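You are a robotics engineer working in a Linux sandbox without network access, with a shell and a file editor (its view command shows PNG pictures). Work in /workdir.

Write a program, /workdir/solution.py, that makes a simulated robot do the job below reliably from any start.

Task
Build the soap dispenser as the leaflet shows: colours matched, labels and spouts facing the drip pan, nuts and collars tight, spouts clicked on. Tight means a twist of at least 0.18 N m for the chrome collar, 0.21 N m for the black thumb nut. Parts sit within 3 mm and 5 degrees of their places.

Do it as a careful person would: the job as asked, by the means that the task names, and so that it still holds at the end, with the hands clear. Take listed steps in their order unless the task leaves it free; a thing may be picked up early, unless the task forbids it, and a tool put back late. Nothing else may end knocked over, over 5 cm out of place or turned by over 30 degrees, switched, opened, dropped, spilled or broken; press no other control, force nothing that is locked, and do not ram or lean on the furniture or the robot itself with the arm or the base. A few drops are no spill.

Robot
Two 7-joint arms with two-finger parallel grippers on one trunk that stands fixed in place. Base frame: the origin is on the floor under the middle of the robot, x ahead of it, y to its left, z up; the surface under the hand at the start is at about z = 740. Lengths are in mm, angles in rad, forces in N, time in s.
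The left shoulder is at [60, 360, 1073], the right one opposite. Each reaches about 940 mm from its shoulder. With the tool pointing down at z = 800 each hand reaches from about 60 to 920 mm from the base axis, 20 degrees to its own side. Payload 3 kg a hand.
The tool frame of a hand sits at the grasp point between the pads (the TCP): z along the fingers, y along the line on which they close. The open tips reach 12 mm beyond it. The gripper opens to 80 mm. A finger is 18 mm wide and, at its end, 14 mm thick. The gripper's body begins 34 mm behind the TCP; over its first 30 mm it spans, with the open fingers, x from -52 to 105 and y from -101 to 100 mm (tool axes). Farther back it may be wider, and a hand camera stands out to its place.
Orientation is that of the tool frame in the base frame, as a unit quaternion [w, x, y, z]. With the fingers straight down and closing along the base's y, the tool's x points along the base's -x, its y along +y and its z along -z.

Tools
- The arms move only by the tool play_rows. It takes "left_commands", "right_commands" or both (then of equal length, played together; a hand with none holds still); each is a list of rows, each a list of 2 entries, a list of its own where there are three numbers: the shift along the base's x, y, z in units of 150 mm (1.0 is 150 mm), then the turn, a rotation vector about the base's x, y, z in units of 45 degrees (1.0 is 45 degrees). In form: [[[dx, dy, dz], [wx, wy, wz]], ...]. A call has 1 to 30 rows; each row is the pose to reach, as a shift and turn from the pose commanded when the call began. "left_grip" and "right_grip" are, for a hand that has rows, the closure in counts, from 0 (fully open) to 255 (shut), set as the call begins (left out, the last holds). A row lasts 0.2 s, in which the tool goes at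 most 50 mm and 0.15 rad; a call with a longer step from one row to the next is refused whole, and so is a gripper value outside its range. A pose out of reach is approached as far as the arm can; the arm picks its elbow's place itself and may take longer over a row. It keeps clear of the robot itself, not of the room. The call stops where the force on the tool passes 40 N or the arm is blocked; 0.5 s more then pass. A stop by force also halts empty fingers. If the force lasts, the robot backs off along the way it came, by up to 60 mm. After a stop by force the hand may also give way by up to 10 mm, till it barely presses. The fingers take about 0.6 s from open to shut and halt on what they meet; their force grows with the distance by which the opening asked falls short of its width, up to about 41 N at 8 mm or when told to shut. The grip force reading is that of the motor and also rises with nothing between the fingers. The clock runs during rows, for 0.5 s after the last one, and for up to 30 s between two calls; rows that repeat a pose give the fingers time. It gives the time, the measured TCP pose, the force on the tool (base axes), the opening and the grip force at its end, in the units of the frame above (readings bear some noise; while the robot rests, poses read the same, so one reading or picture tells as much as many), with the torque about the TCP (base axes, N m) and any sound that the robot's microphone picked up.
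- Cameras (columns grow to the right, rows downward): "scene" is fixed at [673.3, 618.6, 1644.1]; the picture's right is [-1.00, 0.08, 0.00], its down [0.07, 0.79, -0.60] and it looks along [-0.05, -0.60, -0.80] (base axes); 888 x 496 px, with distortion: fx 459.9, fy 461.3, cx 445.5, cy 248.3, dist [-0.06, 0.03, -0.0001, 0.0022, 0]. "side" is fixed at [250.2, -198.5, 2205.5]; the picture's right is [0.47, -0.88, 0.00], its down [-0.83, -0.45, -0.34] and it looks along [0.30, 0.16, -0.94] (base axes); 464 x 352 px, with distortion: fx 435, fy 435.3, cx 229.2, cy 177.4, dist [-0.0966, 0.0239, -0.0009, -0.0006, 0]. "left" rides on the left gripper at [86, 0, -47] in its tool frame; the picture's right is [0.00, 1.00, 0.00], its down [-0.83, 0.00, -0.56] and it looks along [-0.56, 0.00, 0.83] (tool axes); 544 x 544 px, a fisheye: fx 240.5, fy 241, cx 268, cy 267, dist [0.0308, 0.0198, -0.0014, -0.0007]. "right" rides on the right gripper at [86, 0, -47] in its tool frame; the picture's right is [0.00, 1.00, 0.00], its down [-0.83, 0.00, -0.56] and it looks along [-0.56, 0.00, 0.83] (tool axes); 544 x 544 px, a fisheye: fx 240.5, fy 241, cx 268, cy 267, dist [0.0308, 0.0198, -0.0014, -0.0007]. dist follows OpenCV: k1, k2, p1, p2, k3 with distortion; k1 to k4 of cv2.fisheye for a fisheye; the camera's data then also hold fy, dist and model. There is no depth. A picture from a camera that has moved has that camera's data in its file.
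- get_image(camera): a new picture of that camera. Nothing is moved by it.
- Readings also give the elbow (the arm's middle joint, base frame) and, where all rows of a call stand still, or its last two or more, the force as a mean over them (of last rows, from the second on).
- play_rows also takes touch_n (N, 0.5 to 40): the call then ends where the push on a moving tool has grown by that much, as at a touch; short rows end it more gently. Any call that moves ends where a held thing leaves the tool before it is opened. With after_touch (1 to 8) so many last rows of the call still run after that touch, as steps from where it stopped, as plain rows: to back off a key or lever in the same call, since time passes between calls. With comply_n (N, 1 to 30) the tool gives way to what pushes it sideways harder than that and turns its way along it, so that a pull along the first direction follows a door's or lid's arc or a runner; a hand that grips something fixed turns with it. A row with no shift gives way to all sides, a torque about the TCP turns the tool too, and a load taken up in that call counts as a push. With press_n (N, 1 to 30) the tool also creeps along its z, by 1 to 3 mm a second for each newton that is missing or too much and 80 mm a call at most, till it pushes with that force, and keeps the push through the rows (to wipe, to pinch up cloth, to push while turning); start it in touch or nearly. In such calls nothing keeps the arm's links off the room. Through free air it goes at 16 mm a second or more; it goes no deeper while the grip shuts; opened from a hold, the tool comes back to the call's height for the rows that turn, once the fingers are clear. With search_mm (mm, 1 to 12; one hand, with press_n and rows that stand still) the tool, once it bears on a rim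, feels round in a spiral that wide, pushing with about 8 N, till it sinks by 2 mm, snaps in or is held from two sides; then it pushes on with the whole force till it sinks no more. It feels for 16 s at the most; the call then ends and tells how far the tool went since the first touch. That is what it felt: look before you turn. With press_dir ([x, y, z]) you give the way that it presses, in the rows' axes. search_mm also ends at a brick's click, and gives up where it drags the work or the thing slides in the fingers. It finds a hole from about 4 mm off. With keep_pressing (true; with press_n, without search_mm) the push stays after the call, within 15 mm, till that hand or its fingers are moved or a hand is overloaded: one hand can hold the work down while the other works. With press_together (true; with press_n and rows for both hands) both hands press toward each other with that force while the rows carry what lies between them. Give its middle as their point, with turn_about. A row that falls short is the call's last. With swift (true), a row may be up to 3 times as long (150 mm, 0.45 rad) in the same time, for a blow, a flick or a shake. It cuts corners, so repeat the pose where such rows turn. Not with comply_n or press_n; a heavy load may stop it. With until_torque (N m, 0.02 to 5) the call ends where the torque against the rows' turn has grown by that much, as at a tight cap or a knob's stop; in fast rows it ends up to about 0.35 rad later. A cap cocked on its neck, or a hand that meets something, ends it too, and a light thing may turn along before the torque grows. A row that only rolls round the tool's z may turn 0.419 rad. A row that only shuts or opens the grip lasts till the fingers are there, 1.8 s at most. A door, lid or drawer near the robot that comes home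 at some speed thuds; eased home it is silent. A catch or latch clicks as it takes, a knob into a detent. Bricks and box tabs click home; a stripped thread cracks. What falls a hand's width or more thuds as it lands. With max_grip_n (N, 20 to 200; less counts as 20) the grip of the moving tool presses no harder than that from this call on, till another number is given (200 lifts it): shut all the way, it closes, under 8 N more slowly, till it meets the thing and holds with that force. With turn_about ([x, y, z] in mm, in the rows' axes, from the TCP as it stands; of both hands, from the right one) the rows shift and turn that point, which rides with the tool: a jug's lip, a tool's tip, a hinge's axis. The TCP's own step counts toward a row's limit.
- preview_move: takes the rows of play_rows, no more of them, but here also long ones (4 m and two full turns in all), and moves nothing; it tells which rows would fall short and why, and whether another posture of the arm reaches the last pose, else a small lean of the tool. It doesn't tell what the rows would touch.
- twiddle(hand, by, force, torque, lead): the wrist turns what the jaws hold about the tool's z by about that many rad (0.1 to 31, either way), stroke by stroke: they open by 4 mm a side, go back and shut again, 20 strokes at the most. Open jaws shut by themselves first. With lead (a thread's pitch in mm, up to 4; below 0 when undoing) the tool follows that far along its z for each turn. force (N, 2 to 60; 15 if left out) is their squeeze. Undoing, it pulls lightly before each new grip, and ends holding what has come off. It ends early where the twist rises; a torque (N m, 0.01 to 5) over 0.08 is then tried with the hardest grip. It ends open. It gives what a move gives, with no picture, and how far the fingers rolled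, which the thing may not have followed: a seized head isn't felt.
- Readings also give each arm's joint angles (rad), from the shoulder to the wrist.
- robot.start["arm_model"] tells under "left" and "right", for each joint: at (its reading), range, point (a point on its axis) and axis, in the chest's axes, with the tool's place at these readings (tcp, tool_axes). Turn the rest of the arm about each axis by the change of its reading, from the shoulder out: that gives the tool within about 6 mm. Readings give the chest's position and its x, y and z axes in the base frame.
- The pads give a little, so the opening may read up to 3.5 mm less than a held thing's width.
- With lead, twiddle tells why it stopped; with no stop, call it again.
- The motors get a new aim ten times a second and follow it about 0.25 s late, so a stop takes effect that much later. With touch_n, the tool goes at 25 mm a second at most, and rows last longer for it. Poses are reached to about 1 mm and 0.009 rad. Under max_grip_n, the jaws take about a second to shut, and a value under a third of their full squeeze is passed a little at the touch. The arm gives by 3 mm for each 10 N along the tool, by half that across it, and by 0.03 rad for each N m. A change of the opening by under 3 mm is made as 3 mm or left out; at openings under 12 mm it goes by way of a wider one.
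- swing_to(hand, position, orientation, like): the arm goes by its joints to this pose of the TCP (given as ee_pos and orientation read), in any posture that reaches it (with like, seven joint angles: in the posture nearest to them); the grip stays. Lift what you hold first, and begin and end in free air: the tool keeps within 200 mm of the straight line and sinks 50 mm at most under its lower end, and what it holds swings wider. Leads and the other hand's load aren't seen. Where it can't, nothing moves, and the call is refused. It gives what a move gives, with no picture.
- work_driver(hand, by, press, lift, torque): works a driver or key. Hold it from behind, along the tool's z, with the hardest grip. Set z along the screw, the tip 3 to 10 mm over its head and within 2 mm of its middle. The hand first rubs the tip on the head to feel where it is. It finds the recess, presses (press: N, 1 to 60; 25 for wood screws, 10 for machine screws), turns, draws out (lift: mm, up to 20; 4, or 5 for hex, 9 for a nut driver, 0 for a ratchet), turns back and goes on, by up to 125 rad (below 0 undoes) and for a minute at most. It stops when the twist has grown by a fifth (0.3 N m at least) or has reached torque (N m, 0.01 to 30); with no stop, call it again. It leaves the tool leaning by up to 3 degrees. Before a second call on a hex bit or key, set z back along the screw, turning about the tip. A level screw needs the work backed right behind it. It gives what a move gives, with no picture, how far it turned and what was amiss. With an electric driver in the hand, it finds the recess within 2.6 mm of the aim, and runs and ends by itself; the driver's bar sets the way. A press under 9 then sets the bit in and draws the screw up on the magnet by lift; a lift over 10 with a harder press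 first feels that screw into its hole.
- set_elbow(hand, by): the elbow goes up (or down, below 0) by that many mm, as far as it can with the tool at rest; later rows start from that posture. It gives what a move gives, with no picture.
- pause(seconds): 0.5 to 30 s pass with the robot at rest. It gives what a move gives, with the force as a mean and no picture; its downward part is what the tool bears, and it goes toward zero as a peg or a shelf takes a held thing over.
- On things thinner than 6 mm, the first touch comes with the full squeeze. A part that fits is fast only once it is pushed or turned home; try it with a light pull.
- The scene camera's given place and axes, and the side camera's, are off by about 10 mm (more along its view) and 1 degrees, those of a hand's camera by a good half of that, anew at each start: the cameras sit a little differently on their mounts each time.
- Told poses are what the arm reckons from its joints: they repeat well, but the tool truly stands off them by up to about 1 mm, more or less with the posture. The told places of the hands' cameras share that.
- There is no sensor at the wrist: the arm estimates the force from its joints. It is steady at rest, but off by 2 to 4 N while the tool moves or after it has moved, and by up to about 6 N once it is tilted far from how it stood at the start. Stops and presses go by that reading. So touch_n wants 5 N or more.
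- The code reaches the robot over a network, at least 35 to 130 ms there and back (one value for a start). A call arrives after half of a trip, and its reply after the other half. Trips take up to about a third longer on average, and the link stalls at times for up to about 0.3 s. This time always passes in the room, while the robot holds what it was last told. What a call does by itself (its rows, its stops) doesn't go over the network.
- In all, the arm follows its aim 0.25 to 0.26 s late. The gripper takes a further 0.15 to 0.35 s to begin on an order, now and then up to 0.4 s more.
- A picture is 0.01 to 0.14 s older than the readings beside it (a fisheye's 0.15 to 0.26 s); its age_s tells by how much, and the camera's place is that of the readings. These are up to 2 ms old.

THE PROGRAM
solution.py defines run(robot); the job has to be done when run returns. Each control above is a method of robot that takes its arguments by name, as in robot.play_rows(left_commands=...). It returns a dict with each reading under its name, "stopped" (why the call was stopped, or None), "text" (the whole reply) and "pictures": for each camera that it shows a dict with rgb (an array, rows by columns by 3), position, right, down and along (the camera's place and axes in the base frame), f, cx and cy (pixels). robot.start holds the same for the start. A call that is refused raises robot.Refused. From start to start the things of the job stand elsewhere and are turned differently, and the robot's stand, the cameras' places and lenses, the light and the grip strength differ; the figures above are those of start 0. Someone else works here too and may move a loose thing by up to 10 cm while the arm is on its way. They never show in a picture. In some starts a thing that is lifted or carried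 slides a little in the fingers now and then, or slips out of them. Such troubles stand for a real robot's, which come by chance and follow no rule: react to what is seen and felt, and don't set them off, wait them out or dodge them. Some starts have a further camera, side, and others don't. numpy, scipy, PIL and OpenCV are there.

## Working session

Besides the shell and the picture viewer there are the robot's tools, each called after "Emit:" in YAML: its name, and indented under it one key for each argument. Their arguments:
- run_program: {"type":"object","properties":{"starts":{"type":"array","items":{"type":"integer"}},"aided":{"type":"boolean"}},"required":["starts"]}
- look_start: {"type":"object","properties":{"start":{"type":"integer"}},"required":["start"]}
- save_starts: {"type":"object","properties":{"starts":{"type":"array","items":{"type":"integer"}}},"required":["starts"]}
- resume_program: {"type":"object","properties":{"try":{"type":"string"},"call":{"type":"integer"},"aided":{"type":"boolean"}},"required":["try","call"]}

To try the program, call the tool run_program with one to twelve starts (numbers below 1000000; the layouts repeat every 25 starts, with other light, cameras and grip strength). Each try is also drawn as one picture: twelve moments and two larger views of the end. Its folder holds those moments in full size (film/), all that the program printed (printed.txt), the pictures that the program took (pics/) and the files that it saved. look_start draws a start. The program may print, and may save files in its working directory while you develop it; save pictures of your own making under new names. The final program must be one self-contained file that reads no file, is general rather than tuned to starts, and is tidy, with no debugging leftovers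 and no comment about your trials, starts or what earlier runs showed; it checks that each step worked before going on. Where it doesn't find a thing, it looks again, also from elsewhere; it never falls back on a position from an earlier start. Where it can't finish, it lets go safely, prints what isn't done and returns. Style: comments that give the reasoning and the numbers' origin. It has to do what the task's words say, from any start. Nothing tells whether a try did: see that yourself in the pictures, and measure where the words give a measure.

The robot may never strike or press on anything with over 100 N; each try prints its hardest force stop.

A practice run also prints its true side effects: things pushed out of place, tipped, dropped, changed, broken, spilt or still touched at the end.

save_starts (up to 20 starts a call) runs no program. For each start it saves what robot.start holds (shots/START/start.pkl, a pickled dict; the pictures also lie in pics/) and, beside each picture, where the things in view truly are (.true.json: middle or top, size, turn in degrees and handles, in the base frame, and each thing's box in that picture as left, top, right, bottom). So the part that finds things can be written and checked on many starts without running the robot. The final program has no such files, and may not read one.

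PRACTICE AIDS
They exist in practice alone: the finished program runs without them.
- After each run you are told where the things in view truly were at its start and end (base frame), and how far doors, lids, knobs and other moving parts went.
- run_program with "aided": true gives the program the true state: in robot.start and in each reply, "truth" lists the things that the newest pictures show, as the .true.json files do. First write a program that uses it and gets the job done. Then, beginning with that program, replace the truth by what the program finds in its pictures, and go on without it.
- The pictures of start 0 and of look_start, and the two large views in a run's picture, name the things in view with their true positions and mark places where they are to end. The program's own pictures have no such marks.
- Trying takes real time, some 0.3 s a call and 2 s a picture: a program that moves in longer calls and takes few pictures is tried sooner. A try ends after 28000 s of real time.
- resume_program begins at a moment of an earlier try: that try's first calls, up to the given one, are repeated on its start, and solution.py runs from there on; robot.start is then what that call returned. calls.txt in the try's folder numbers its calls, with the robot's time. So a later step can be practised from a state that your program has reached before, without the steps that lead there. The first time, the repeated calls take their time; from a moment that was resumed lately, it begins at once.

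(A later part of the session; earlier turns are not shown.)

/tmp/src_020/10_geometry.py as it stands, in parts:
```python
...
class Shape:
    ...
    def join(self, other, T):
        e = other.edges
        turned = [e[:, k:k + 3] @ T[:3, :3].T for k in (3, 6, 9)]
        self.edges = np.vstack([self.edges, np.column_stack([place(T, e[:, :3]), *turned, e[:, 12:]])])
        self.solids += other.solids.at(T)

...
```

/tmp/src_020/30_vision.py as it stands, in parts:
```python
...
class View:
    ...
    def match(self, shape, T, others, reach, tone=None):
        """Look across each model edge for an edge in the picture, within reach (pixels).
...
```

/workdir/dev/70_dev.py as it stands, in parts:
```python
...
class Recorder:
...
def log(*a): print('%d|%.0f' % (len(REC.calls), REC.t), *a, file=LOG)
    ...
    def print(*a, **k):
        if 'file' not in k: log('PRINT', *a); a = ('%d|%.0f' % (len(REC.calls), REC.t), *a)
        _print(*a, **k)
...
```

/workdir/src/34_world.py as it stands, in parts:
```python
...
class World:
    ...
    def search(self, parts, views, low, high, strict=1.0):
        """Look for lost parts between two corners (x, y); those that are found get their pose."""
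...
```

```bash
cd /workdir && cat > dev/b2.py <<'EOF'
import sys,re,collections
res=collections.defaultdict(list)
for run in sys.argv[1:]:
    kind=None; cur=None
    for l in open(f'runs/{run}/log.txt'):
        m=re.search(r'PLAN (\w+) .*(left|right) lean (\d+)>(\d+)',l)
        if m: kind=re.sub('^[gop](tile|flask|spout)',r'\1',m[1]); hand=m[2][0]+m[4]
        if 'base check_host' in l: cur=[]; n=l.split('|')[0]
        elif cur is not None:
            m=re.match(r'\S+ +[lr] (\w+) \d+ (\S+) d (\S+) a\S+ F \S+ Mz\S+ j\S+ q\S+ g\S+ (.*)',l)
            if 'LET_GO' in l or (m and m[1]=='grip'):
                res[kind].append('%s%s:'%(run.split('start')[1],hand)+''.join(cur[2:])+('X' if 'LET_GO' in l else '')); cur=None
            elif m:
                d=[float(x) for x in m[3].split(',')]
                cur.append('F(%.0f,%.0f,%.1f)'%tuple(d) if m[1]=='feel' else '/' if m[1]=='insert' else 'S' if m[1]=='snap' else '%.1f%s'%(d[2]-7,'!' if 'snap' in m[4] else ' '))
for k,v in res.items(): print(k,' | '.join(x.strip()[:70] for x in v),'\n')
EOF
python dev/b2.py 021_start{0,7,8,9,11,12,14,15,21,22,24}
```

```text
pan 0l0:3.8 2.8 2.2 | 7l0:-0.1 | 8l0:0.0 | 9l0:3.6 2.9 /F(-0,1,-3.9) | 11r0:4.6 4.7 /F(-0,2,-3.3) | 12l0:4.8 4.8 /F(2,0,-5.0) | 14l0:-0.1 | 15l0:6.2 6.1 /F(-1,3,-5.9) | 21l0:0.3 | 22r0:1.2 | 24l0:-0.2 

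grid 0r0:0.0 | 7r0:1.2 | 8r0:-0.4 | 9r0:-0.1 | 11r0:4.7 0.3 | 12r0:9.8 9.6 /8.5 0.2 | 14r0:0.3 | 15r0:4.7 4.5 | 21r0:-0.2 | 22r0:4.6 4.9 | 24r0:-0.1 

tile 0l21:-0.4 | 0l21:0.8 | 0r21:0.1 | 7l21:0.9 | 7l21:-0.4 | 7l21:0.0 | 8l21:0.7 | 8l21:0.1 | 8r21:0.5 | 9l21:0.1 | 9r35:0.2 | 9l21:-0.4 | 11l21:0.0 | 11l21:0.1 | 11r21:7.8 7.9 /F(0,1,-9.2) | 12r21:-0.4 | 12r21:10.2 /F(1,1,-9.3) | 12r21:7.4 -0.3 | 14l21:1.2 | 14l21:0.9 | 14r21:7.3 -0.5 | 15r21:7.7 7.7 /F(-2,1,-9.4) | 15r35:6.5 6.5 /F(-1,2,-7.8) | 15r21:7.9 8.0 /F(-2,2,-9.0) | 21l21:-0.3 | 21l21:-0.5 | 21r21:0.2 | 22l21:7.0 6.8 /F(-1,1,-9.0) | 22l21:-0.7 | 22l21:-0.3 | 24l21:0.8 | 24l21:-0.5 | 24l21:0.0 

flask 0l0:0.7 | 0l14:0.7 | 0r0:0.2 | 7l0:1.2 | 7r0:13.9 12.5 0.6 | 7l21:14.2 13.7 /14.0 1.1 | 8l7:0.2 | 8l14:0.7 | 8l28:1.1 | 9l0:-0.2 | 9l7:0.7 | 9l14:0.2 | 11l7:0.9 | 11l14:0.3 | 11r0:1.9 | 12l7:0.2 | 12l21:1.9 | 14l0:2.0 | 14l14:19.0 19.2 /20.0 /20.3 20.1 /20.0 19.9 /20.3 20.3 /20.1 19.9 /19. | 14l14:0.4 | 14l28:1.5 | 15r0:14.4 14.2 /14.3 14.8 /14.3 14.1 /13.6 13.8 /13.5 0.5 | 15l21:1.1 | 15r0:18.9 18.6 /19.0 18.7 /18.3 18.2 /18.1 17.9 /18.3 18.2 /18.6 18.0  | 15r0:13.7 13.4 /13.4 12.4 0.7 | 22l0:12.5 -0.1 | 22l0:13.2 12.3 -0.2 | 22l7:13.5 13.5 /13.5 13.4 /13.2 13.5 /13.4 13.2 /13.3 13.2 /13.5 0.0 | 24l0:1.7 | 24l7:0.5 | 24l21:19.5 19.3 /19.5 19.5 /19.2 19.2 /14.1 14.3 /14.2 14.0 /14.6 14.5 

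bar 0r0:0.3 | 7r0:1.5 | 8r0:0.2 | 9r7:0.3 | 11r0:2.0 | 14r0:-0.3 | 15r0:19.0 9.2 9.2 /9.5 9.5 /9.1 8.8 /8.7 8.6 /8.3 -0.1 | 22l0:0.8 | 24l7:1.2 

nut 0l14:2.3 2.3 | 0r7:0.3 | 7l0:3.0 3.0 /F(0,0,-0.2) | 7r0:2.5 2.5 /F(0,0,-0.2) | 8l0:2.9 2.9 /F(-0,0,-0.2) | 8r0:2.7 2.7 /F(0,-0,0.1) | 9l0:2.7 2.7 /F(-0,-0,-0.3) | 11l0:2.2 2.1 | 11r14:2.9 2.9 /F(-2,-1,-0.4) | 14l0:3.0 3.0 /F(-0,0,-0.1) | 14r14:-0.5 | 15l0:3.1 3.1 /F(-3,2,0.2) | 15r0:6.0 6.1 /F(-0,2,-5.5) | 22l0:2.6 2.6 /F(0,-0,0.0) | 22r0:1.9 | 24l0:3.0 3.0 /F(0,0,-0.1) | 24r0:2.2 2.2 

pump 8r7:2.2 2.0 | 8r7:0.7 | 8r7:0.3 | 11r7:0.1 | 11r7:0.4 | 11r7:0.3 | 14r7:0.2 | 14r7:0.3 | 14r7:-0.1 | 15r7:0.2 | 15r7:0.2 | 15r7:0.1 | 22r21:0.2 | 22r14:-0.2 | 22r7:0.8 | 24r14:0.3 | 24r7:0.3 | 24r7:0.3 

collar 8r7:0.5 | 8l14:0.3 | 8r0:7.8 -0.3 | 11l7:11.7 /12.4 12.0 /11.4 11.8 /7.3 7.2 /7.3 7.3 /7.2 7.1 /7.3 7.3 /7 | 11l14:0.2 | 11l14:9.0 8.2 /8.1 7.8 /4.4 4.1 | 11r0:8.0 0.0 | 14l7:0.1 | 14l14:8.8 8.6 /8.1 7.0 1.9 | 14r0:0.4 | 15l7:0.3 | 15r0:9.4 3.0 3.1 | 15r14:-0.2 | 22l0:0.1 | 22l0:3.6 0.0 | 22l7:0.3 | 24l0:4.9 3.0 0.1 | 24l7:8.4 0.6 | 24l14:9.2 8.7 /9.0 8.9 /8.5 4.0 5.0 /0.2 

spout 8r7:11.8 11.6 /12.1 12.0 /12.2 12.4 /11.0 11.1 /3.2 3.2 S | 8r0:9.9 10.1 /11.8 /11.1 10.5 /11.7 11.2 /9.9 10.2 /10.0 2.4 2.3 S | 8r0:10.6 10.5 /11.4 11.2 /10.8 10.2 /9.6 9.9 /1.4 S | 11l7:1.8 S | 11r0:10.1 9.7 /10.3 9.9 /9.6 9.6 /9.0 8.9 /1.2 S | 11r0:1.4 S | 14r7:0.5 S | 14r0:9.3 9.3 /10.4 9.8 /10.0 9.5 /9.5 9.2 /10.1 9.1 9.0 /1.7 S | 14r0:0.6 S | 15r0:1.9 S | 15r0:0.7! | 15r0:9.5 8.9 /1.1 S | 22l0:2.5 1.0! | 22r7:2.4 2.4 SS | 22r7:11.4 2.3!2.1 | 24r14:10.0 2.6 2.6 S | 24r7:0.9 S | 24r0:1.5 S 
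```

```bash
cd /workdir && f(){ awk -v a=$2 -v b=$3 -F'|' '$1>=a && $1<=b' runs/021_start$1/log.txt | grep -v "LABEL" | cut -c1-150 | grep -v "^[0-9|]* *[lr] \(insert\|line [1-9] .*hand\)"; }; f 14 228 238; echo; f 15 230 242; echo; awk '/PLAN [gop]flask/{n=NR} {a[NR]=$0} END{}' runs/021_start24/log.txt; grep -n "PLAN pflask" runs/021_start24/log.txt | tail -1; f 24 174 184; echo; f 11 537 547
```

```text
228|471   label gflask 2.3,15.5,0.0,0.0,0.0,0.0,0.0,0.0
228|471 MAKE_ROOM 
228|471 PLAN oflask 897.7,291.2,803.7 t0  left lean 14>14 w24/44 final cost 4.9
229|476     l travel 11 896.0,293.1,920.7 d -0.2,0.5,0.5 a0.4 F -1.4,-0.9,-1.0 Mz-0.06 j-0.686 q-0.1,1.2,0.4,-0.2 g43.9/0  
230|476   fit approach oflask e0.67 d -0.2,-0.2,0.2 r 0.0,-0.0,-2.2 tru 0.5,0.1,-0.9 pic 58
231|478     l line 1 896.3,292.1,912.0 d 0.2,-0.4,-0.4 a0.4 F 0.6,0.1,0.0 Mz-0.25 j-0.730 q-0.1,1.2,0.4,-0.2 g43.9/0  
232|481     l line 12 895.6,292.3,854.9 d -0.5,-0.2,-0.5 a0.2 F 1.5,0.7,-1.8 Mz-0.08 j-0.744 q-0.1,1.3,0.4,-0.2 g43.9/0  
233|482     l grip 1 895.7,292.3,855.3 d 0.1,0.0,0.4 a0.0 F 1.3,0.0,-2.1 Mz-0.10 j-0.744 q-0.1,1.3,0.4,-0.2 g23.4/25  
234|483     l line 1 896.0,292.5,870.0 d 0.3,0.2,-0.3 a0.0 F 1.3,-1.2,-1.0 Mz-0.27 j-0.740 q-0.1,1.3,0.4,-0.2 g23.4/25  
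235|488     l travel 19 780.9,-59.9,905.7 d 0.4,0.2,0.3 a0.4 F 2.1,-2.1,-0.9 Mz0.01 j0.679 q0.5,1.1,0.2,-0.3 g23.0/26  
236|488   fit <genexpr> oflask e0.52 d -0.8,-0.5,0.4 r 0.1,-0.2,0.3 tru 0.8,0.4,-0.6 pic 59
236|488   base check_host e0.69 d -0.6,0.3 r-0.08 782.2,-59.8 pic 59
237|489     l line 1 780.2,-60.6,902.0 d -0.3,-0.5,0.6 a0.3 F 1.2,-1.8,-1.5 Mz-0.09 j0.688 q0.5,1.1,0.2,-0.3 g23.0/25  
238|490     l line 3 781.0,-59.7,890.7 d 0.5,0.4,-0.2 a0.5 F 1.7,-2.8,-1.0 Mz0.07 j0.677 q0.5,1.1,0.2,-0.3 g23.0/25  

230|485 SEARCH inspect 2s pflask 633.9,-95.8,803.7 t0 e0.52 tru 1.1,0.8,-0.7
230|485 MAKE_ROOM 
230|485 PLAN pflask 633.9,-95.8,803.7 t0  right lean 0>0 w48/64 final cost 0.4
231|493     l travel 17 519.5,670.2,1030.6 d -0.5,0.2,0.6 a0.5 F 1.3,-1.5,-0.3 Mz0.16 j-0.661 q0.3,0.1,-1.0,0.1 g79.9/0  
232|496 STRAIGHTEN left -0.5,0.1,-0.1,2.1,0.0,1.0,-0.6 None
233|499     r travel 15 634.0,-95.8,896.1 d 0.1,-0.0,-0.4 a0.2 F 1.7,-1.0,0.1 Mz0.01 j0.745 q0.2,0.5,0.2,-0.1 g64.4/0  
234|499   fit approach pflask e0.53 d 0.1,0.2,0.1 r 0.0,-0.0,0.5 tru 1.0,0.6,-0.8 pic 57
235|500     r line 1 634.1,-95.8,888.8 d 0.1,-0.2,0.3 a0.2 F 2.1,-0.5,0.2 Mz-0.15 j0.733 q0.2,0.5,0.2,-0.1 g64.4/0  
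236|503     r line 12 633.5,-95.6,831.4 d -0.5,-0.0,-0.1 a0.2 F 1.9,1.2,-0.3 Mz-0.03 j0.768 q0.2,0.6,0.2,-0.2 g64.4/0  
237|505     r grip 1 633.5,-95.8,831.7 d 0.0,-0.2,0.3 a0.4 F 2.6,1.2,0.1 Mz-0.03 j0.771 q0.2,0.6,0.2,-0.2 g48.2/29  
238|506     r line 1 633.4,-95.9,845.9 d -0.1,-0.1,-0.8 a0.1 F 1.5,0.1,-0.3 Mz-0.17 j0.766 q0.2,0.6,0.2,-0.2 g48.2/29  
239|511     r travel 22 783.7,-182.8,882.2 d 0.7,0.1,0.3 a0.2 F 0.8,0.8,-0.5 Mz-0.12 j-1.152 q-0.1,0.9,0.4,-0.4 g48.1/29  
240|511   fit <genexpr> pflask e0.58 d -0.1,1.2,-0.4 r 0.8,0.2,-0.1 tru -0.5,-0.8,0.1 pic 58
240|511   base check_host e0.51 d 1.0,-0.0 r-1.01 784.0,-110.5 pic 58
241|512     r line 1 782.3,-183.4,878.7 d -0.7,0.3,0.4 a0.2 F 1.5,0.0,-1.2 Mz-0.02 j-1.141 q-0.1,0.9,0.4,-0.4 g48.1/29  
242|513     r line 3 783.6,-183.9,868.0 d 0.6,-0.2,0.2 a0.3 F 2.2,0.4,-0.2 Mz0.01 j-1.138 q-0.0,0.9,0.4,-0.4 g48.1/29  

216:174|329 PLAN pflask 870.8,184.2,803.5 t0  left lean 21>21 w24/44 final cost 5.8
174|329   fit <genexpr> oflask e0.66 d -0.0,0.1,-0.1 r 0.1,-0.2,-0.8 tru -0.7,-0.0,-0.4 pic 45
174|329   label oflask 0.7,5.5,0.0,0.0,0.0,0.0,0.0,0.0
174|329   label oflask 0.7,5.5,0.0,0.0,0.0,0.0,0.0,0.0
174|329 MAKE_ROOM 
174|329 PLAN pflask 870.8,184.2,803.5 t0  left lean 21>21 w24/44 final cost 5.8
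175|334     l travel 10 869.4,186.7,919.9 d -0.5,-0.1,-0.8 a0.2 F -0.7,0.2,1.6 Mz-0.05 j-1.105 q-0.1,1.1,0.5,-0.1 g43.7/0  
176|334   fit approach pflask e0.56 d -0.4,-0.3,0.0 r -0.1,-0.1,1.0 tru -0.4,0.1,-0.6 pic 46
177|335     l line 1 869.6,185.8,913.2 d 0.2,-0.7,0.5 a0.2 F -0.7,-0.7,1.2 Mz0.01 j-1.087 q-0.1,1.1,0.5,-0.1 g43.7/0  
178|338     l line 12 870.0,187.3,856.2 d 0.6,0.8,0.5 a0.3 F 0.6,-1.0,0.9 Mz-0.02 j-1.114 q-0.1,1.2,0.5,-0.1 g43.7/0  
179|340     l grip 1 870.0,187.2,856.2 d -0.0,-0.1,-0.0 a0.1 F 0.3,-1.0,0.9 Mz-0.03 j-1.114 q-0.1,1.2,0.5,-0.1 g23.2/35  
180|341     l line 1 869.5,186.9,870.1 d -0.5,-0.3,-1.1 a0.1 F 0.6,0.1,1.9 Mz-0.11 j-1.107 q-0.1,1.2,0.5,-0.1 g23.2/35  
181|345     l travel 19 780.6,-82.4,907.7 d -0.1,-0.4,1.1 a0.3 F 0.5,-1.0,0.2 Mz-0.04 j0.742 q0.6,1.1,0.0,-0.3 g23.2/35  
182|345   fit <genexpr> pflask e0.44 d 0.7,0.3,1.1 r -0.0,4.6,-0.2 tru -1.4,-1.2,-1.1 pic 47
182|345   base check_host e0.66 d 0.1,0.8 r0.18 783.9,-9.3 pic 47
183|346     l line 1 776.2,-82.7,900.9 d 0.3,-0.3,-0.1 a0.2 F -0.1,0.4,-1.2 Mz0.08 j0.836 q0.6,1.0,0.0,-0.4 g23.2/35  
184|347     l line 3 775.8,-82.2,889.8 d -0.1,0.2,-0.7 a0.2 F 0.4,0.7,-1.4 Mz-0.15 j0.846 q0.6,1.0,0.0,-0.4 g23.2/35  

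537|1034     r travel 11 519.6,-529.7,1029.4 d -0.4,-0.5,-0.6 a0.3 F 2.5,1.8,0.7 Mz-0.06 j-0.358 q-0.4,-0.1,0.1,0.0 g20.0/0  
538|1038     l travel 16 691.5,302.7,831.9 d 0.4,-0.1,0.6 a0.0 F 0.2,0.3,1.7 Mz-0.11 j0.103 q0.1,0.6,-0.0,-0.0 g49.9/0  
539|1038   fit approach collar e0.75 d 0.7,-0.5,0.0 r 0.0,0.0,-0.0 tru -0.2,-0.3,0.4 pic 85
540|1039     l line 1 691.4,302.6,823.3 d -0.4,0.3,-0.0 a0.0 F 1.4,0.0,0.0 Mz-0.03 j0.103 q0.1,0.6,-0.0,-0.0 g49.9/0  
541|1042     l line 12 691.7,302.5,765.7 d -0.1,0.2,-0.6 a0.0 F 0.1,-0.8,2.4 Mz-0.07 j0.103 q0.1,0.7,-0.0,-0.0 g49.9/0  
542|1044     l grip 1 691.9,302.3,765.9 d 0.2,-0.2,0.2 a0.0 F 0.2,-0.7,2.8 Mz-0.12 j0.103 q0.1,0.7,-0.0,-0.0 g32.4/44  
543|1044     l line 1 691.6,302.6,780.6 d -0.3,0.3,-0.3 a0.0 F 0.0,0.4,1.8 Mz-0.16 j0.103 q0.1,0.7,-0.0,-0.0 g32.4/44  
544|1047     l travel 10 785.9,15.6,938.2 d 0.2,-0.7,0.4 a0.1 F 1.0,0.1,2.0 Mz-0.10 j-0.030 q0.4,0.9,0.1,-0.1 g32.2/44  
545|1047   fit <genexpr> collar e0.15 d 0.0,0.0,2.0 r -0.4,-0.6,-0.0 tru 0.0,-1.0,-7.9 pic 86
545|1047   base check_host e0.66 d -1.0,-0.9 r-0.46 785.5,-56.0 pic 86
545|1047   fit check_host gflask e0.47 d -0.5,-0.5,-0.0 r -0.0,0.0,0.0 tru -1.1,-0.0,-0.4 pic 86
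546|1048     l line 1 785.3,16.3,934.0 d 0.1,0.5,0.2 a0.1 F 0.5,0.2,1.9 Mz-0.06 j-0.030 q0.4,0.9,0.1,-0.1 g32.2/44  
547|1051     l line 8 785.0,16.2,894.1 d -0.2,0.4,-0.2 a0.2 F -0.3,-0.5,2.3 Mz0.08 j-0.026 q0.4,1.0,0.1,-0.1 g32.2/44  
```

```bash
cd /workdir && wc -l src/*.py && cat src/60_job.py
```

```text
   258 src/10_geometry.py
   238 src/20_parts.py
   234 src/30_vision.py
   126 src/32_search.py
   385 src/34_world.py
   178 src/40_arm.py
   290 src/50_plan.py
   248 src/55_scout.py
   421 src/60_job.py
  2378 total


# --------------------------------------------------------------------------------------------
# The job.
# --------------------------------------------------------------------------------------------

TOUCH = 6.0                  # N: over the 4 N by which the force reading errs in a move


class Job(Scout):
    def steps(self):
        """Give each part its place. Returns the parts in the leaflet's order."""
        w = self.world
        by_side = lambda parts: sorted(parts, key=lambda part: 0 if part.T is None else -part.T[1, 3])
        steps = [(w.pan, w.base, (-70, 0, 0)), (w.grid, w.pan, (0, 0, 3.8)),
                 *((tile, w.base, (-35, tile.y, 0)) for tile in w.tiles),
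                 *((flask, w.base, (0, flask.y, 0)) for flask in w.flasks), (w.bar, w.base, (0, 0, 90.5)),
                 *((nut, w.base, (0, y, 95.5)) for nut, y in zip(by_side(w.nuts), (POSTS, -POSTS))),
                 *((part, flask, (0, 0, z)) for parts, z in ((by_side(w.pumps), 111), (by_side(w.collars), 99), (w.spouts, 131))
                   for part, flask in zip(parts, w.flasks))]
        for part, host, offset in steps:
            part.host, part.on_host = host, shift(offset)
        return [part for part, _, _ in steps]

    def build(self):
        world = self.world
        self.begin()
        if self.missing():                 # what stands where isn't known could be knocked over
            self.search_table(self.survey())
        self.find(world.base)
        world.base.placed = True
        order = self.steps()
        # The step that is due is always the first one not done, so what gets knocked out is put back.
        for _ in range(len(order) + 6):
            to_come = [part for part in order if not part.done]
            if to_come:
                self.bring(to_come[0], to_come)
            else:
                self.review(world.base.middle)
                if all(part.done for part in order):
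                    return

    def bring(self, part, to_come=(), away=()):
        """Put a part in its place and make it fast, in as many moves as that takes. Given points
        to keep away from, only set it aside."""
        troubles = []
        for _ in range(20):
            try:
                if self.advance(part, to_come, away):
                    return
            except (Trouble, self.robot.Refused) as trouble:
                print(f"{part.name}: {trouble}")
                self.let_go()
                troubles.append(type(trouble))
                if len(troubles) == 8 or troubles.count(Missing) == 2:
                    break
        raise Trouble(f"the {part.name} could not be put in its place")

    def advance(self, part, to_come, away):
        """Do the next thing that a part needs. Returns whether that was the last."""
        self.find(part)
        if not part.upright and not part.inspected:
            self.inspect(part)
        if part.faces is not None and not len(away):
            self.look_for_label(part)
        # A part that only fell into its place may be caught just over it: it is put in anew.
        part.placed = part.placed or (part.fitted and part.sits)
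        if part.placed:
            if not part.done:
                (self.tighten if part.thread else self.point)(part)
            return part.done
        if part.kind.name in ("flask", "pump"):                  # these are what gets in the hand's way
            self.make_room(to_come)
        # What leans is set on its foot first, and so is a part whose label is still hidden.
        move = self.next_move(part, len(away) or part.faces is not None or (part.kind.stands and not part.upright), away)
        if not move:
            return False
        try:
            if not self.approach(part, move):
                return False
            self.pick(part, move)
            if move.final:
                self.rake(move.arm, to_come)
                self.fit_in(part, move)
            else:
                self.set_down(move.arm, move.to)
        except (Trouble, self.robot.Refused) as trouble:
            if not isinstance(trouble, Slip):                    # another grip may do better
                part.misses.append(move.start @ move.grasp)
            raise
        return len(away) > 0 or part.done

    # ---- Making room

    def effort(self, part, *without):
        """How awkward it is to take a part where it is; infinite if it can't be done."""
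        return self.planner.take(part, self.world.relief(part, *without))[1].min()

    def make_room(self, to_come):
        """Set aside now what the hand could no longer get at when its turn comes."""
        for k, part in enumerate(to_come[1:], 1):
            if part.T is None and part.last is not None:
                self.review(place(part.last, part.kind.middle))
            if part.T is not None:
                with self.world.supposing({other: other.seat for other in to_come[:k]}):
                    shut_in = np.isinf(self.effort(part))
                if shut_in and np.isfinite(self.effort(part)):
                    self.bring(part, away=[part.middle])

    def next_move(self, part, aside, away):
        """A move for the part; if there is none, a loose part that is in the way is set aside first."""
        move = self.planner.plan(part, part.seat, aside, away)
        if move:
            return move
        gaps = {other: other.solids.distance(part.middle[None])[0] for other in self.world.loose(part)}
        near = [other for other in sorted(gaps, key=gaps.get)[:5] if gaps[other] < 125]
        # First its neighbours, alone or together; then what may take up the room to set it down in.
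        for groups in ([[other] for other in near] + [near[:k] for k in range(2, len(near) + 1)],
                       [[other] for other in gaps if other not in near]):
            options = []
            for group in groups:
                with self.world.supposing(dict.fromkeys(group)):
                    if freed := self.planner.plan(part, part.seat, aside, away):
                        options.append((freed.cost + Planner.STAGE * len(group), freed.to, group))
            for _, to, group in sorted(options, key=lambda option: option[0]):
                needed = np.concatenate([place(T, part.kind.skin[::len(part.kind.skin) // 20]) for T in (part.T, to)])
                for other in group:
                    if self.planner.plan(other, other.seat, True, needed):
                        self.bring(other, away=needed)
                        return None
        part.ghosts.append(part.middle)
        part.lose()
        raise Trouble("no hand can get at it")

    def rake(self, arm, to_come):
        """With a pump in hand, push out into the open what stands in too tight a nook for a hand."""
        world = self.world
        for part in world.loose() if arm.part in world.pumps else ():
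            if part in to_come and part.kind.radius < 45 and np.isinf(self.effort(part, *world.loose())):
                for _ in range(6):
                    push = self.effort(part, *world.loose()) > 7 and self.planner.push(arm, part)
                    if not push:
                        break
                    self.travel(arm, raised(push[0], 35))
                    if self.lower(arm, push[0], 1.5) < 3:
                        arm.line(push[1], 5, touch_n=TOUCH)
                    arm.line(raised(arm.pose, 45), DESCENT, rest=2)
                    if not arm.holding:
                        raise Slip()
                    view = self.look(arm)
                    self.check_hold(arm, view)
                    self.inspect(part, [view])

    # ---- Taking

    def lower(self, arm, T, enough, step=5):
        """Go straight down towards a pose until a touch. Returns how far over it the hand ends. The
        force reading can err by as much as a touch, so one that comes too early is tried again."""
        for _ in range(5):
            before = arm.pose[2, 3]
            stopped = arm.line(T, step, touch_n=TOUCH)
            short = arm.pose[2, 3] - T[2, 3]
            if arm.part and not arm.holding:
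                raise Slip()
            if not stopped and short > 1.5:                      # it bears on something: ease off
                arm.play([raised(arm.pose, short - 0.5)])
            if not stopped or short <= enough or before - arm.pose[2, 3] < 0.8:
                break
        return short

    def approach(self, part, move):
        """Go over the part and look again. Returns whether the planned move still holds."""
        view = self.look(move.arm, raised(move.start @ move.grasp, HOVER), move.opening)
        # One picture tells distance and turn poorly; the earlier ones make up for that.
        T = self.world.refine(part, part.T, [view, *part.views], FLAT, CLOSE_UP)[1]
        if part.kind.fold == 0 and part.upright:                 # a round part keeps the turn it was given
            T = shift(T[:3, 3] - part.T[:3, 3]) @ part.T
        evidence, moved = self.world.evidence(part, T, [view]), part.off(T)
        if not part.inspected and (evidence < 1.2 * part.kind.seen or moved > 3):
            self.inspect(part)
            return False
        if evidence < part.kind.seen:      # it was seen from close by a moment ago: the fingers hide it
            return True
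        move.start, part.T = T @ inverse(part.T) @ move.start, T
        return moved < 3.5

    def pick(self, part, move):
        arm, tool = move.arm, move.start @ move.grasp
        arm.width, rise = move.width, self.planner.rise(part, part.T, self.world.relief(part)) + 10
        arm.line(raised(tool, HOVER - 8))
        blocked = self.lower(arm, tool, 1.5) > 2.5
        if not blocked:
            arm.grip(0, max_grip_n=200)
        if blocked or not arm.holding:
            gap = arm.gap
            arm.grip(move.opening)
            arm.line(raised(arm.pose, HOVER), DESCENT)
            part.ghosts.append(part.middle)
            part.lose()
            raise Trouble("the hand met something on its way down" if blocked else f"the jaws shut to {gap} mm, not {move.width}")
        # The pads centre the part and square it up; along them it stays as it was seen.
        x, _, z, _, tip, _ = unscrew(inverse(arm.pose) @ tool)
        arm.part, arm.hold, arm.origin = part, screw(np.array([x, 0, z, 0, tip, 0])) @ inverse(move.grasp), move.start
        part.last, part.T, part.fitted, part.turned, part.ghosts = part.T, None, False, 0.0, []
        arm.line(raised(arm.pose, rise), DESCENT)
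        if not arm.holding:
            raise Slip()

    # ---- Putting

    def check_hold(self, arm, view):
        """A part may have slid down or tipped between the pads, and a spout may have turned."""
        part, T = arm.part, arm.pose @ arm.hold
        closing = arm.pose[:3, 1]
        axes = np.transpose([unit(np.cross(closing, Z)), closing, unit(np.cross(np.cross(closing, Z), closing))])
        evidence, seen = self.world.refine_swivelled(part, T, [view], (0.7, 0.3, 4, 0.3, 5, 0.5), CLOSE_UP, axes)
        with self.world.supposing({part: T}):
            if part.off(seen) > 1.5 and evidence > max(self.world.evidence(part, T, [view]) + 0.1, part.kind.seen):
                arm.hold = inverse(arm.pose) @ seen

    def check_host(self, part, view):
        """Whether the place for a part is still about where it was. One picture doesn't tell the
        base's place better than the survey did, unless it has been pushed. A flask or the pan has
        play, and is fitted anew."""
        world = self.world
        evidence, T = world.refine_base([view])
        moved = np.linalg.norm(place(T @ inverse(world.base.T), part.seat[:3, 3]) - part.seat[:3, 3])
        if evidence > world.base.kind.seen and 3 < moved < 7:
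            world.move(world.base, T)
        if part.host is not world.base:
            sign, T = world.refine(part.host, part.host.T, [view], (1, 1, 0.1, 0.1, 0.1, 1))
            world.move(part.host, T if sign > part.host.kind.seen else part.host.T)
        return evidence > 0.15 and moved < 7

    def release(self, arm):
        """Open and rise straight. The part is taken to be where the hand held it."""
        part, T = arm.part, arm.pose @ arm.hold
        arm.grip(min(max(arm.width + 12, 13), 80))
        arm.part, part.T, part.views, part.inspected = None, T, [], False
        arm.line(arm.drawn_in(raised(arm.pose, HOVER)), DESCENT, rest=2)

    def set_down(self, arm, T):
        part = arm.part
        rise = self.planner.rise(part, T, self.world.relief()) + 20
        self.check_hold(arm, self.look(arm, raised(T @ inverse(arm.hold), rise)))
        tool = T @ inverse(arm.hold)
        arm.line(raised(tool, rise - 3))
        if abs(T[2, 2]) > 0.99 and not part.kind.stands:         # into a holder
            self.insert(arm, tool)
        else:
            self.lower(arm, raised(tool, -7), 10)
        self.release(arm)
        fallen = part.kind.levelled(part.T)                      # let go of on its edge, it falls onto its nearest side
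        part.T = raised(fallen, place(T, part.kind.skin)[:, 2].min() - place(fallen, part.kind.skin)[:, 2].min())

    def insert(self, arm, tool):
        """Lower a part into its place; where it catches on the rim, feel or tap round the spot. It
        is in once it is well under the rim: it may have slid down a few mm in the fingers."""
        kind = arm.part.kind
        self.lower(arm, raised(tool, kind.entry + 3), 1)
        taps = [(0, 0)] + [(radius, 60 * k + 30 * ring) for ring, radius in enumerate((1.1, 2.2)) for k in range(6)]
        for radius, towards in taps:
            aim = shift(radius * leaning(90, towards)) @ tool
            if radius:
                arm.play([raised(arm.pose, 3), raised(aim, arm.pose[2, 3] + 3 - aim[2, 3])])
            over, allowed = self.lower(arm, raised(aim, -7), 9, 3) - 7, min(kind.entry / 2, 5)
            # Feeling round bears on the rim all the while, so it is only for parts that go into the base itself.
            if not radius and allowed <= over < kind.entry + 5 and kind.name in ("pan", "tile", "nut"):
                arm.play([raised(arm.pose, 1)])
                if arm.feel():
                    allowed = kind.entry - 1
                over = arm.pose[2, 3] - tool[2, 3]
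            if over < allowed and arm.holding:
                return True
        return False

    def snap(self, arm, tool):
        """Put a spout on its stem and push it home. That takes about 12 N, by which the arm gives some 7 mm."""
        arm.heard = ""
        if self.insert(arm, tool):
            home = raised(arm.pose, tool[2, 3] - arm.pose[2, 3])
            for deep in (raised(home, -8), raised(home, -12)):
                if "snap" not in arm.heard:
                    arm.play(between(arm.pose, deep, 3) + [deep] + between(deep, home, 6), touch_n=24)
        arm.part.tight = "snap" in arm.heard
        return arm.part.tight

    def point(self, part):
        """A spout that is clicked on still turns on its stem: turn it to face the drip pan."""
        grasps, cost, start = self.planner.take(part, self.world.relief(part))
        a, g = np.unravel_index(np.where(grasps.fine, cost, np.inf).argmin(), cost.shape)
        if np.isinf(cost[a, g]):
            raise Trouble("no hand can get at it to turn it")
        arm, tool = self.arms[a], start[a, g] @ grasps.T[g]
        self.look(arm, raised(tool, HOVER), grasps.opening[g])
        if self.lower(arm, tool, 1.5) < 2.5:
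            arm.grip(0, max_grip_n=30)
            arm.roll(part.yaw, 2, 0)
            arm.grip(grasps.opening[g])
        arm.line(raised(arm.pose, HOVER), DESCENT, rest=2)
        self.verify(part, [self.look(arm)])

    def fit_in(self, part, move):
        arm, spin = move.arm, inverse(part.seat) @ move.to
        rise = self.planner.rise(part, part.seat, self.world.relief()) + 18
        view = self.look(arm, raised(part.seat @ spin @ inverse(arm.hold), rise))
        self.check_hold(arm, view)
        with self.world.supposing({part: arm.pose @ arm.hold}):                  # it hides what is behind it
            as_known = self.check_host(part, view)
        if as_known or part.retried:
            tool = part.seat @ spin @ inverse(arm.hold)
            arm.line(raised(tool, rise - 4))
            if self.snap(arm, tool) if part in self.world.spouts else self.insert(arm, tool):
                self.release(arm)
                part.fitted = True
                return self.verify(part, [self.look(arm)])
            arm.line(raised(tool, rise), DESCENT)
        self.let_go()
        self.measure_hosts(part)
        part.retried = True
        raise Trouble("it does not go in" if as_known else "its place is not as it was seen before")

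    def verify(self, part, views):
        """See that a part sits in its place: from over it and, where that leaves a doubt, from all round."""
        world, part.T = self.world, part.seat
        evidence, T = world.refine_swivelled(part, part.seat, views, SNUG)
        if evidence < part.kind.seen:
            views = self.close_ups(part)
            evidence, T = world.refine_swivelled(part, part.seat, views, SNUG, most=60)
        if evidence > 0.8 * part.kind.seen:
            part.T = T
        elif not part.tight:               # a click tells more than a poor picture
            part.lose()
            raise Trouble("it does not sit in its place")
        if part.kind.label is not None:
            if world.label_shares(part, views)[0, 1] < 0.15:
                views = self.look_at_face(part, part.T)
            bare, weight = world.label_shares(part, views)[0]
            if weight > 0.08 and bare > 0.26 * weight:
                part.lose()
                raise Trouble("its label is not in front")
        part.placed = True

    def let_go(self):
        """After trouble: put back what is still held, and note what is not."""
        for arm in self.arms:
            part = arm.part
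            if part and arm.holding:
                try:
                    self.set_down(arm, arm.origin)
                except (Trouble, self.robot.Refused) as trouble:
                    print(f"{part.name}: {trouble}")
            if arm.part:
                self.release(arm)
                part.lose()

    # ---- Screwing

    def stroke(self, arm, thread, most, test):
        """Shut on a threaded part, turn it by up to so much, and let go. Returns how far the hand
        turned and the twist (N m) that the part held against it in the end, or None for no part."""
        start, arm.width = arm.twist(arm.pose), thread.width
        # At this squeeze the pads slip at some 0.6 N m: well over what is asked, and no thread strips.
        arm.grip(0, max_grip_n=30)
        found = arm.holding
        if found and not test:
            arm.roll(most, 20, thread.pitch, until_torque=0.35)
        if found:
            arm.roll(12, 3, thread.pitch)
        turned, torque, joint = start - arm.twist(arm.pose), arm.read("ft_torque")[2], arm.read("joint angles")[6]
        arm.grip(thread.width + 10)
        # The torque reading is rough. The wrist gives by 0.03 rad for each N m, and how far it
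        # springs back as the jaws open tells the twist better.
        twist = 0.25 * (torque - arm.read("ft_torque")[2]) + 0.75 * arm.side * (joint - arm.read("joint angles")[6]) / 0.03
        return (turned, twist) if found else None

    def tighten(self, part):
        """Turn a nut or a collar, stroke by stroke, until it holds against the fingers twice running."""
        thread = THREADS[part.kind.name]
        aim, full = tool_at(place(part.seat, (0, 0, thread.height - thread.sink))), 360 * thread.sink / thread.pitch
        arm = max(self.arms, key=lambda arm: arm.posture(aim)[0])
        first = arm.side * np.degrees(arm.last_joint.mean()) + 125
        tool = aim @ turn(Z, arm.twist(aim) - first)
        self.look(arm, arm.drawn_in(raised(tool, HOVER - 15)), thread.width + 12)
        found, held = self.lower(arm, tool, 1.5) < 2.5, 0
        while found and held < 2 and part.turned < full + 900:
            at = first - arm.twist(arm.pose)
            if at > 200:
                arm.roll(-at, 23, thread.pitch)
                at = 0
                if apart(arm.pose, tool)[0] > 0.8:
                    arm.play([tool])
            if found := self.stroke(arm, thread, 235 - at, held):
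                part.turned, held = part.turned + found[0], held + 1 if found[1] > 0.8 * thread.twist else 0
        # One that binds before its thread is run down is cocked, and is taken off again.
        part.tight = held == 2 and part.turned > 0.8 * full
        if found and not part.tight:
            self.readings.update(self.robot.twiddle(hand=arm.name, by=-np.radians(min(part.turned, full) + 90), lead=-thread.pitch))
            arm.grip(thread.width + 10)
            part.fitted = False
        arm.line(arm.drawn_in(raised(arm.pose, HOVER - 15)), DESCENT)
        if not part.tight:
            part.lose()
            self.measure_hosts(part)
            raise Trouble("it does not run down its thread" if found else "the fingers do not find it on its thread")
        part.T = part.seat


def run(robot):
    cv2.setNumThreads(1)
    job = Job(robot)
    try:
        job.build()
    except (Trouble, robot.Refused) as trouble:
        print(f"Stopped: {trouble}.")
        job.let_go()
    for arm in job.arms:
        with contextlib.suppress(Trouble, robot.Refused):
            job.park(arm)
    undone = [part.name for part in job.world.parts if not part.done and part is not job.world.leaflet]
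    print("Not done: " + ", ".join(undone) + "." if undone else "The dispenser is built.")
```

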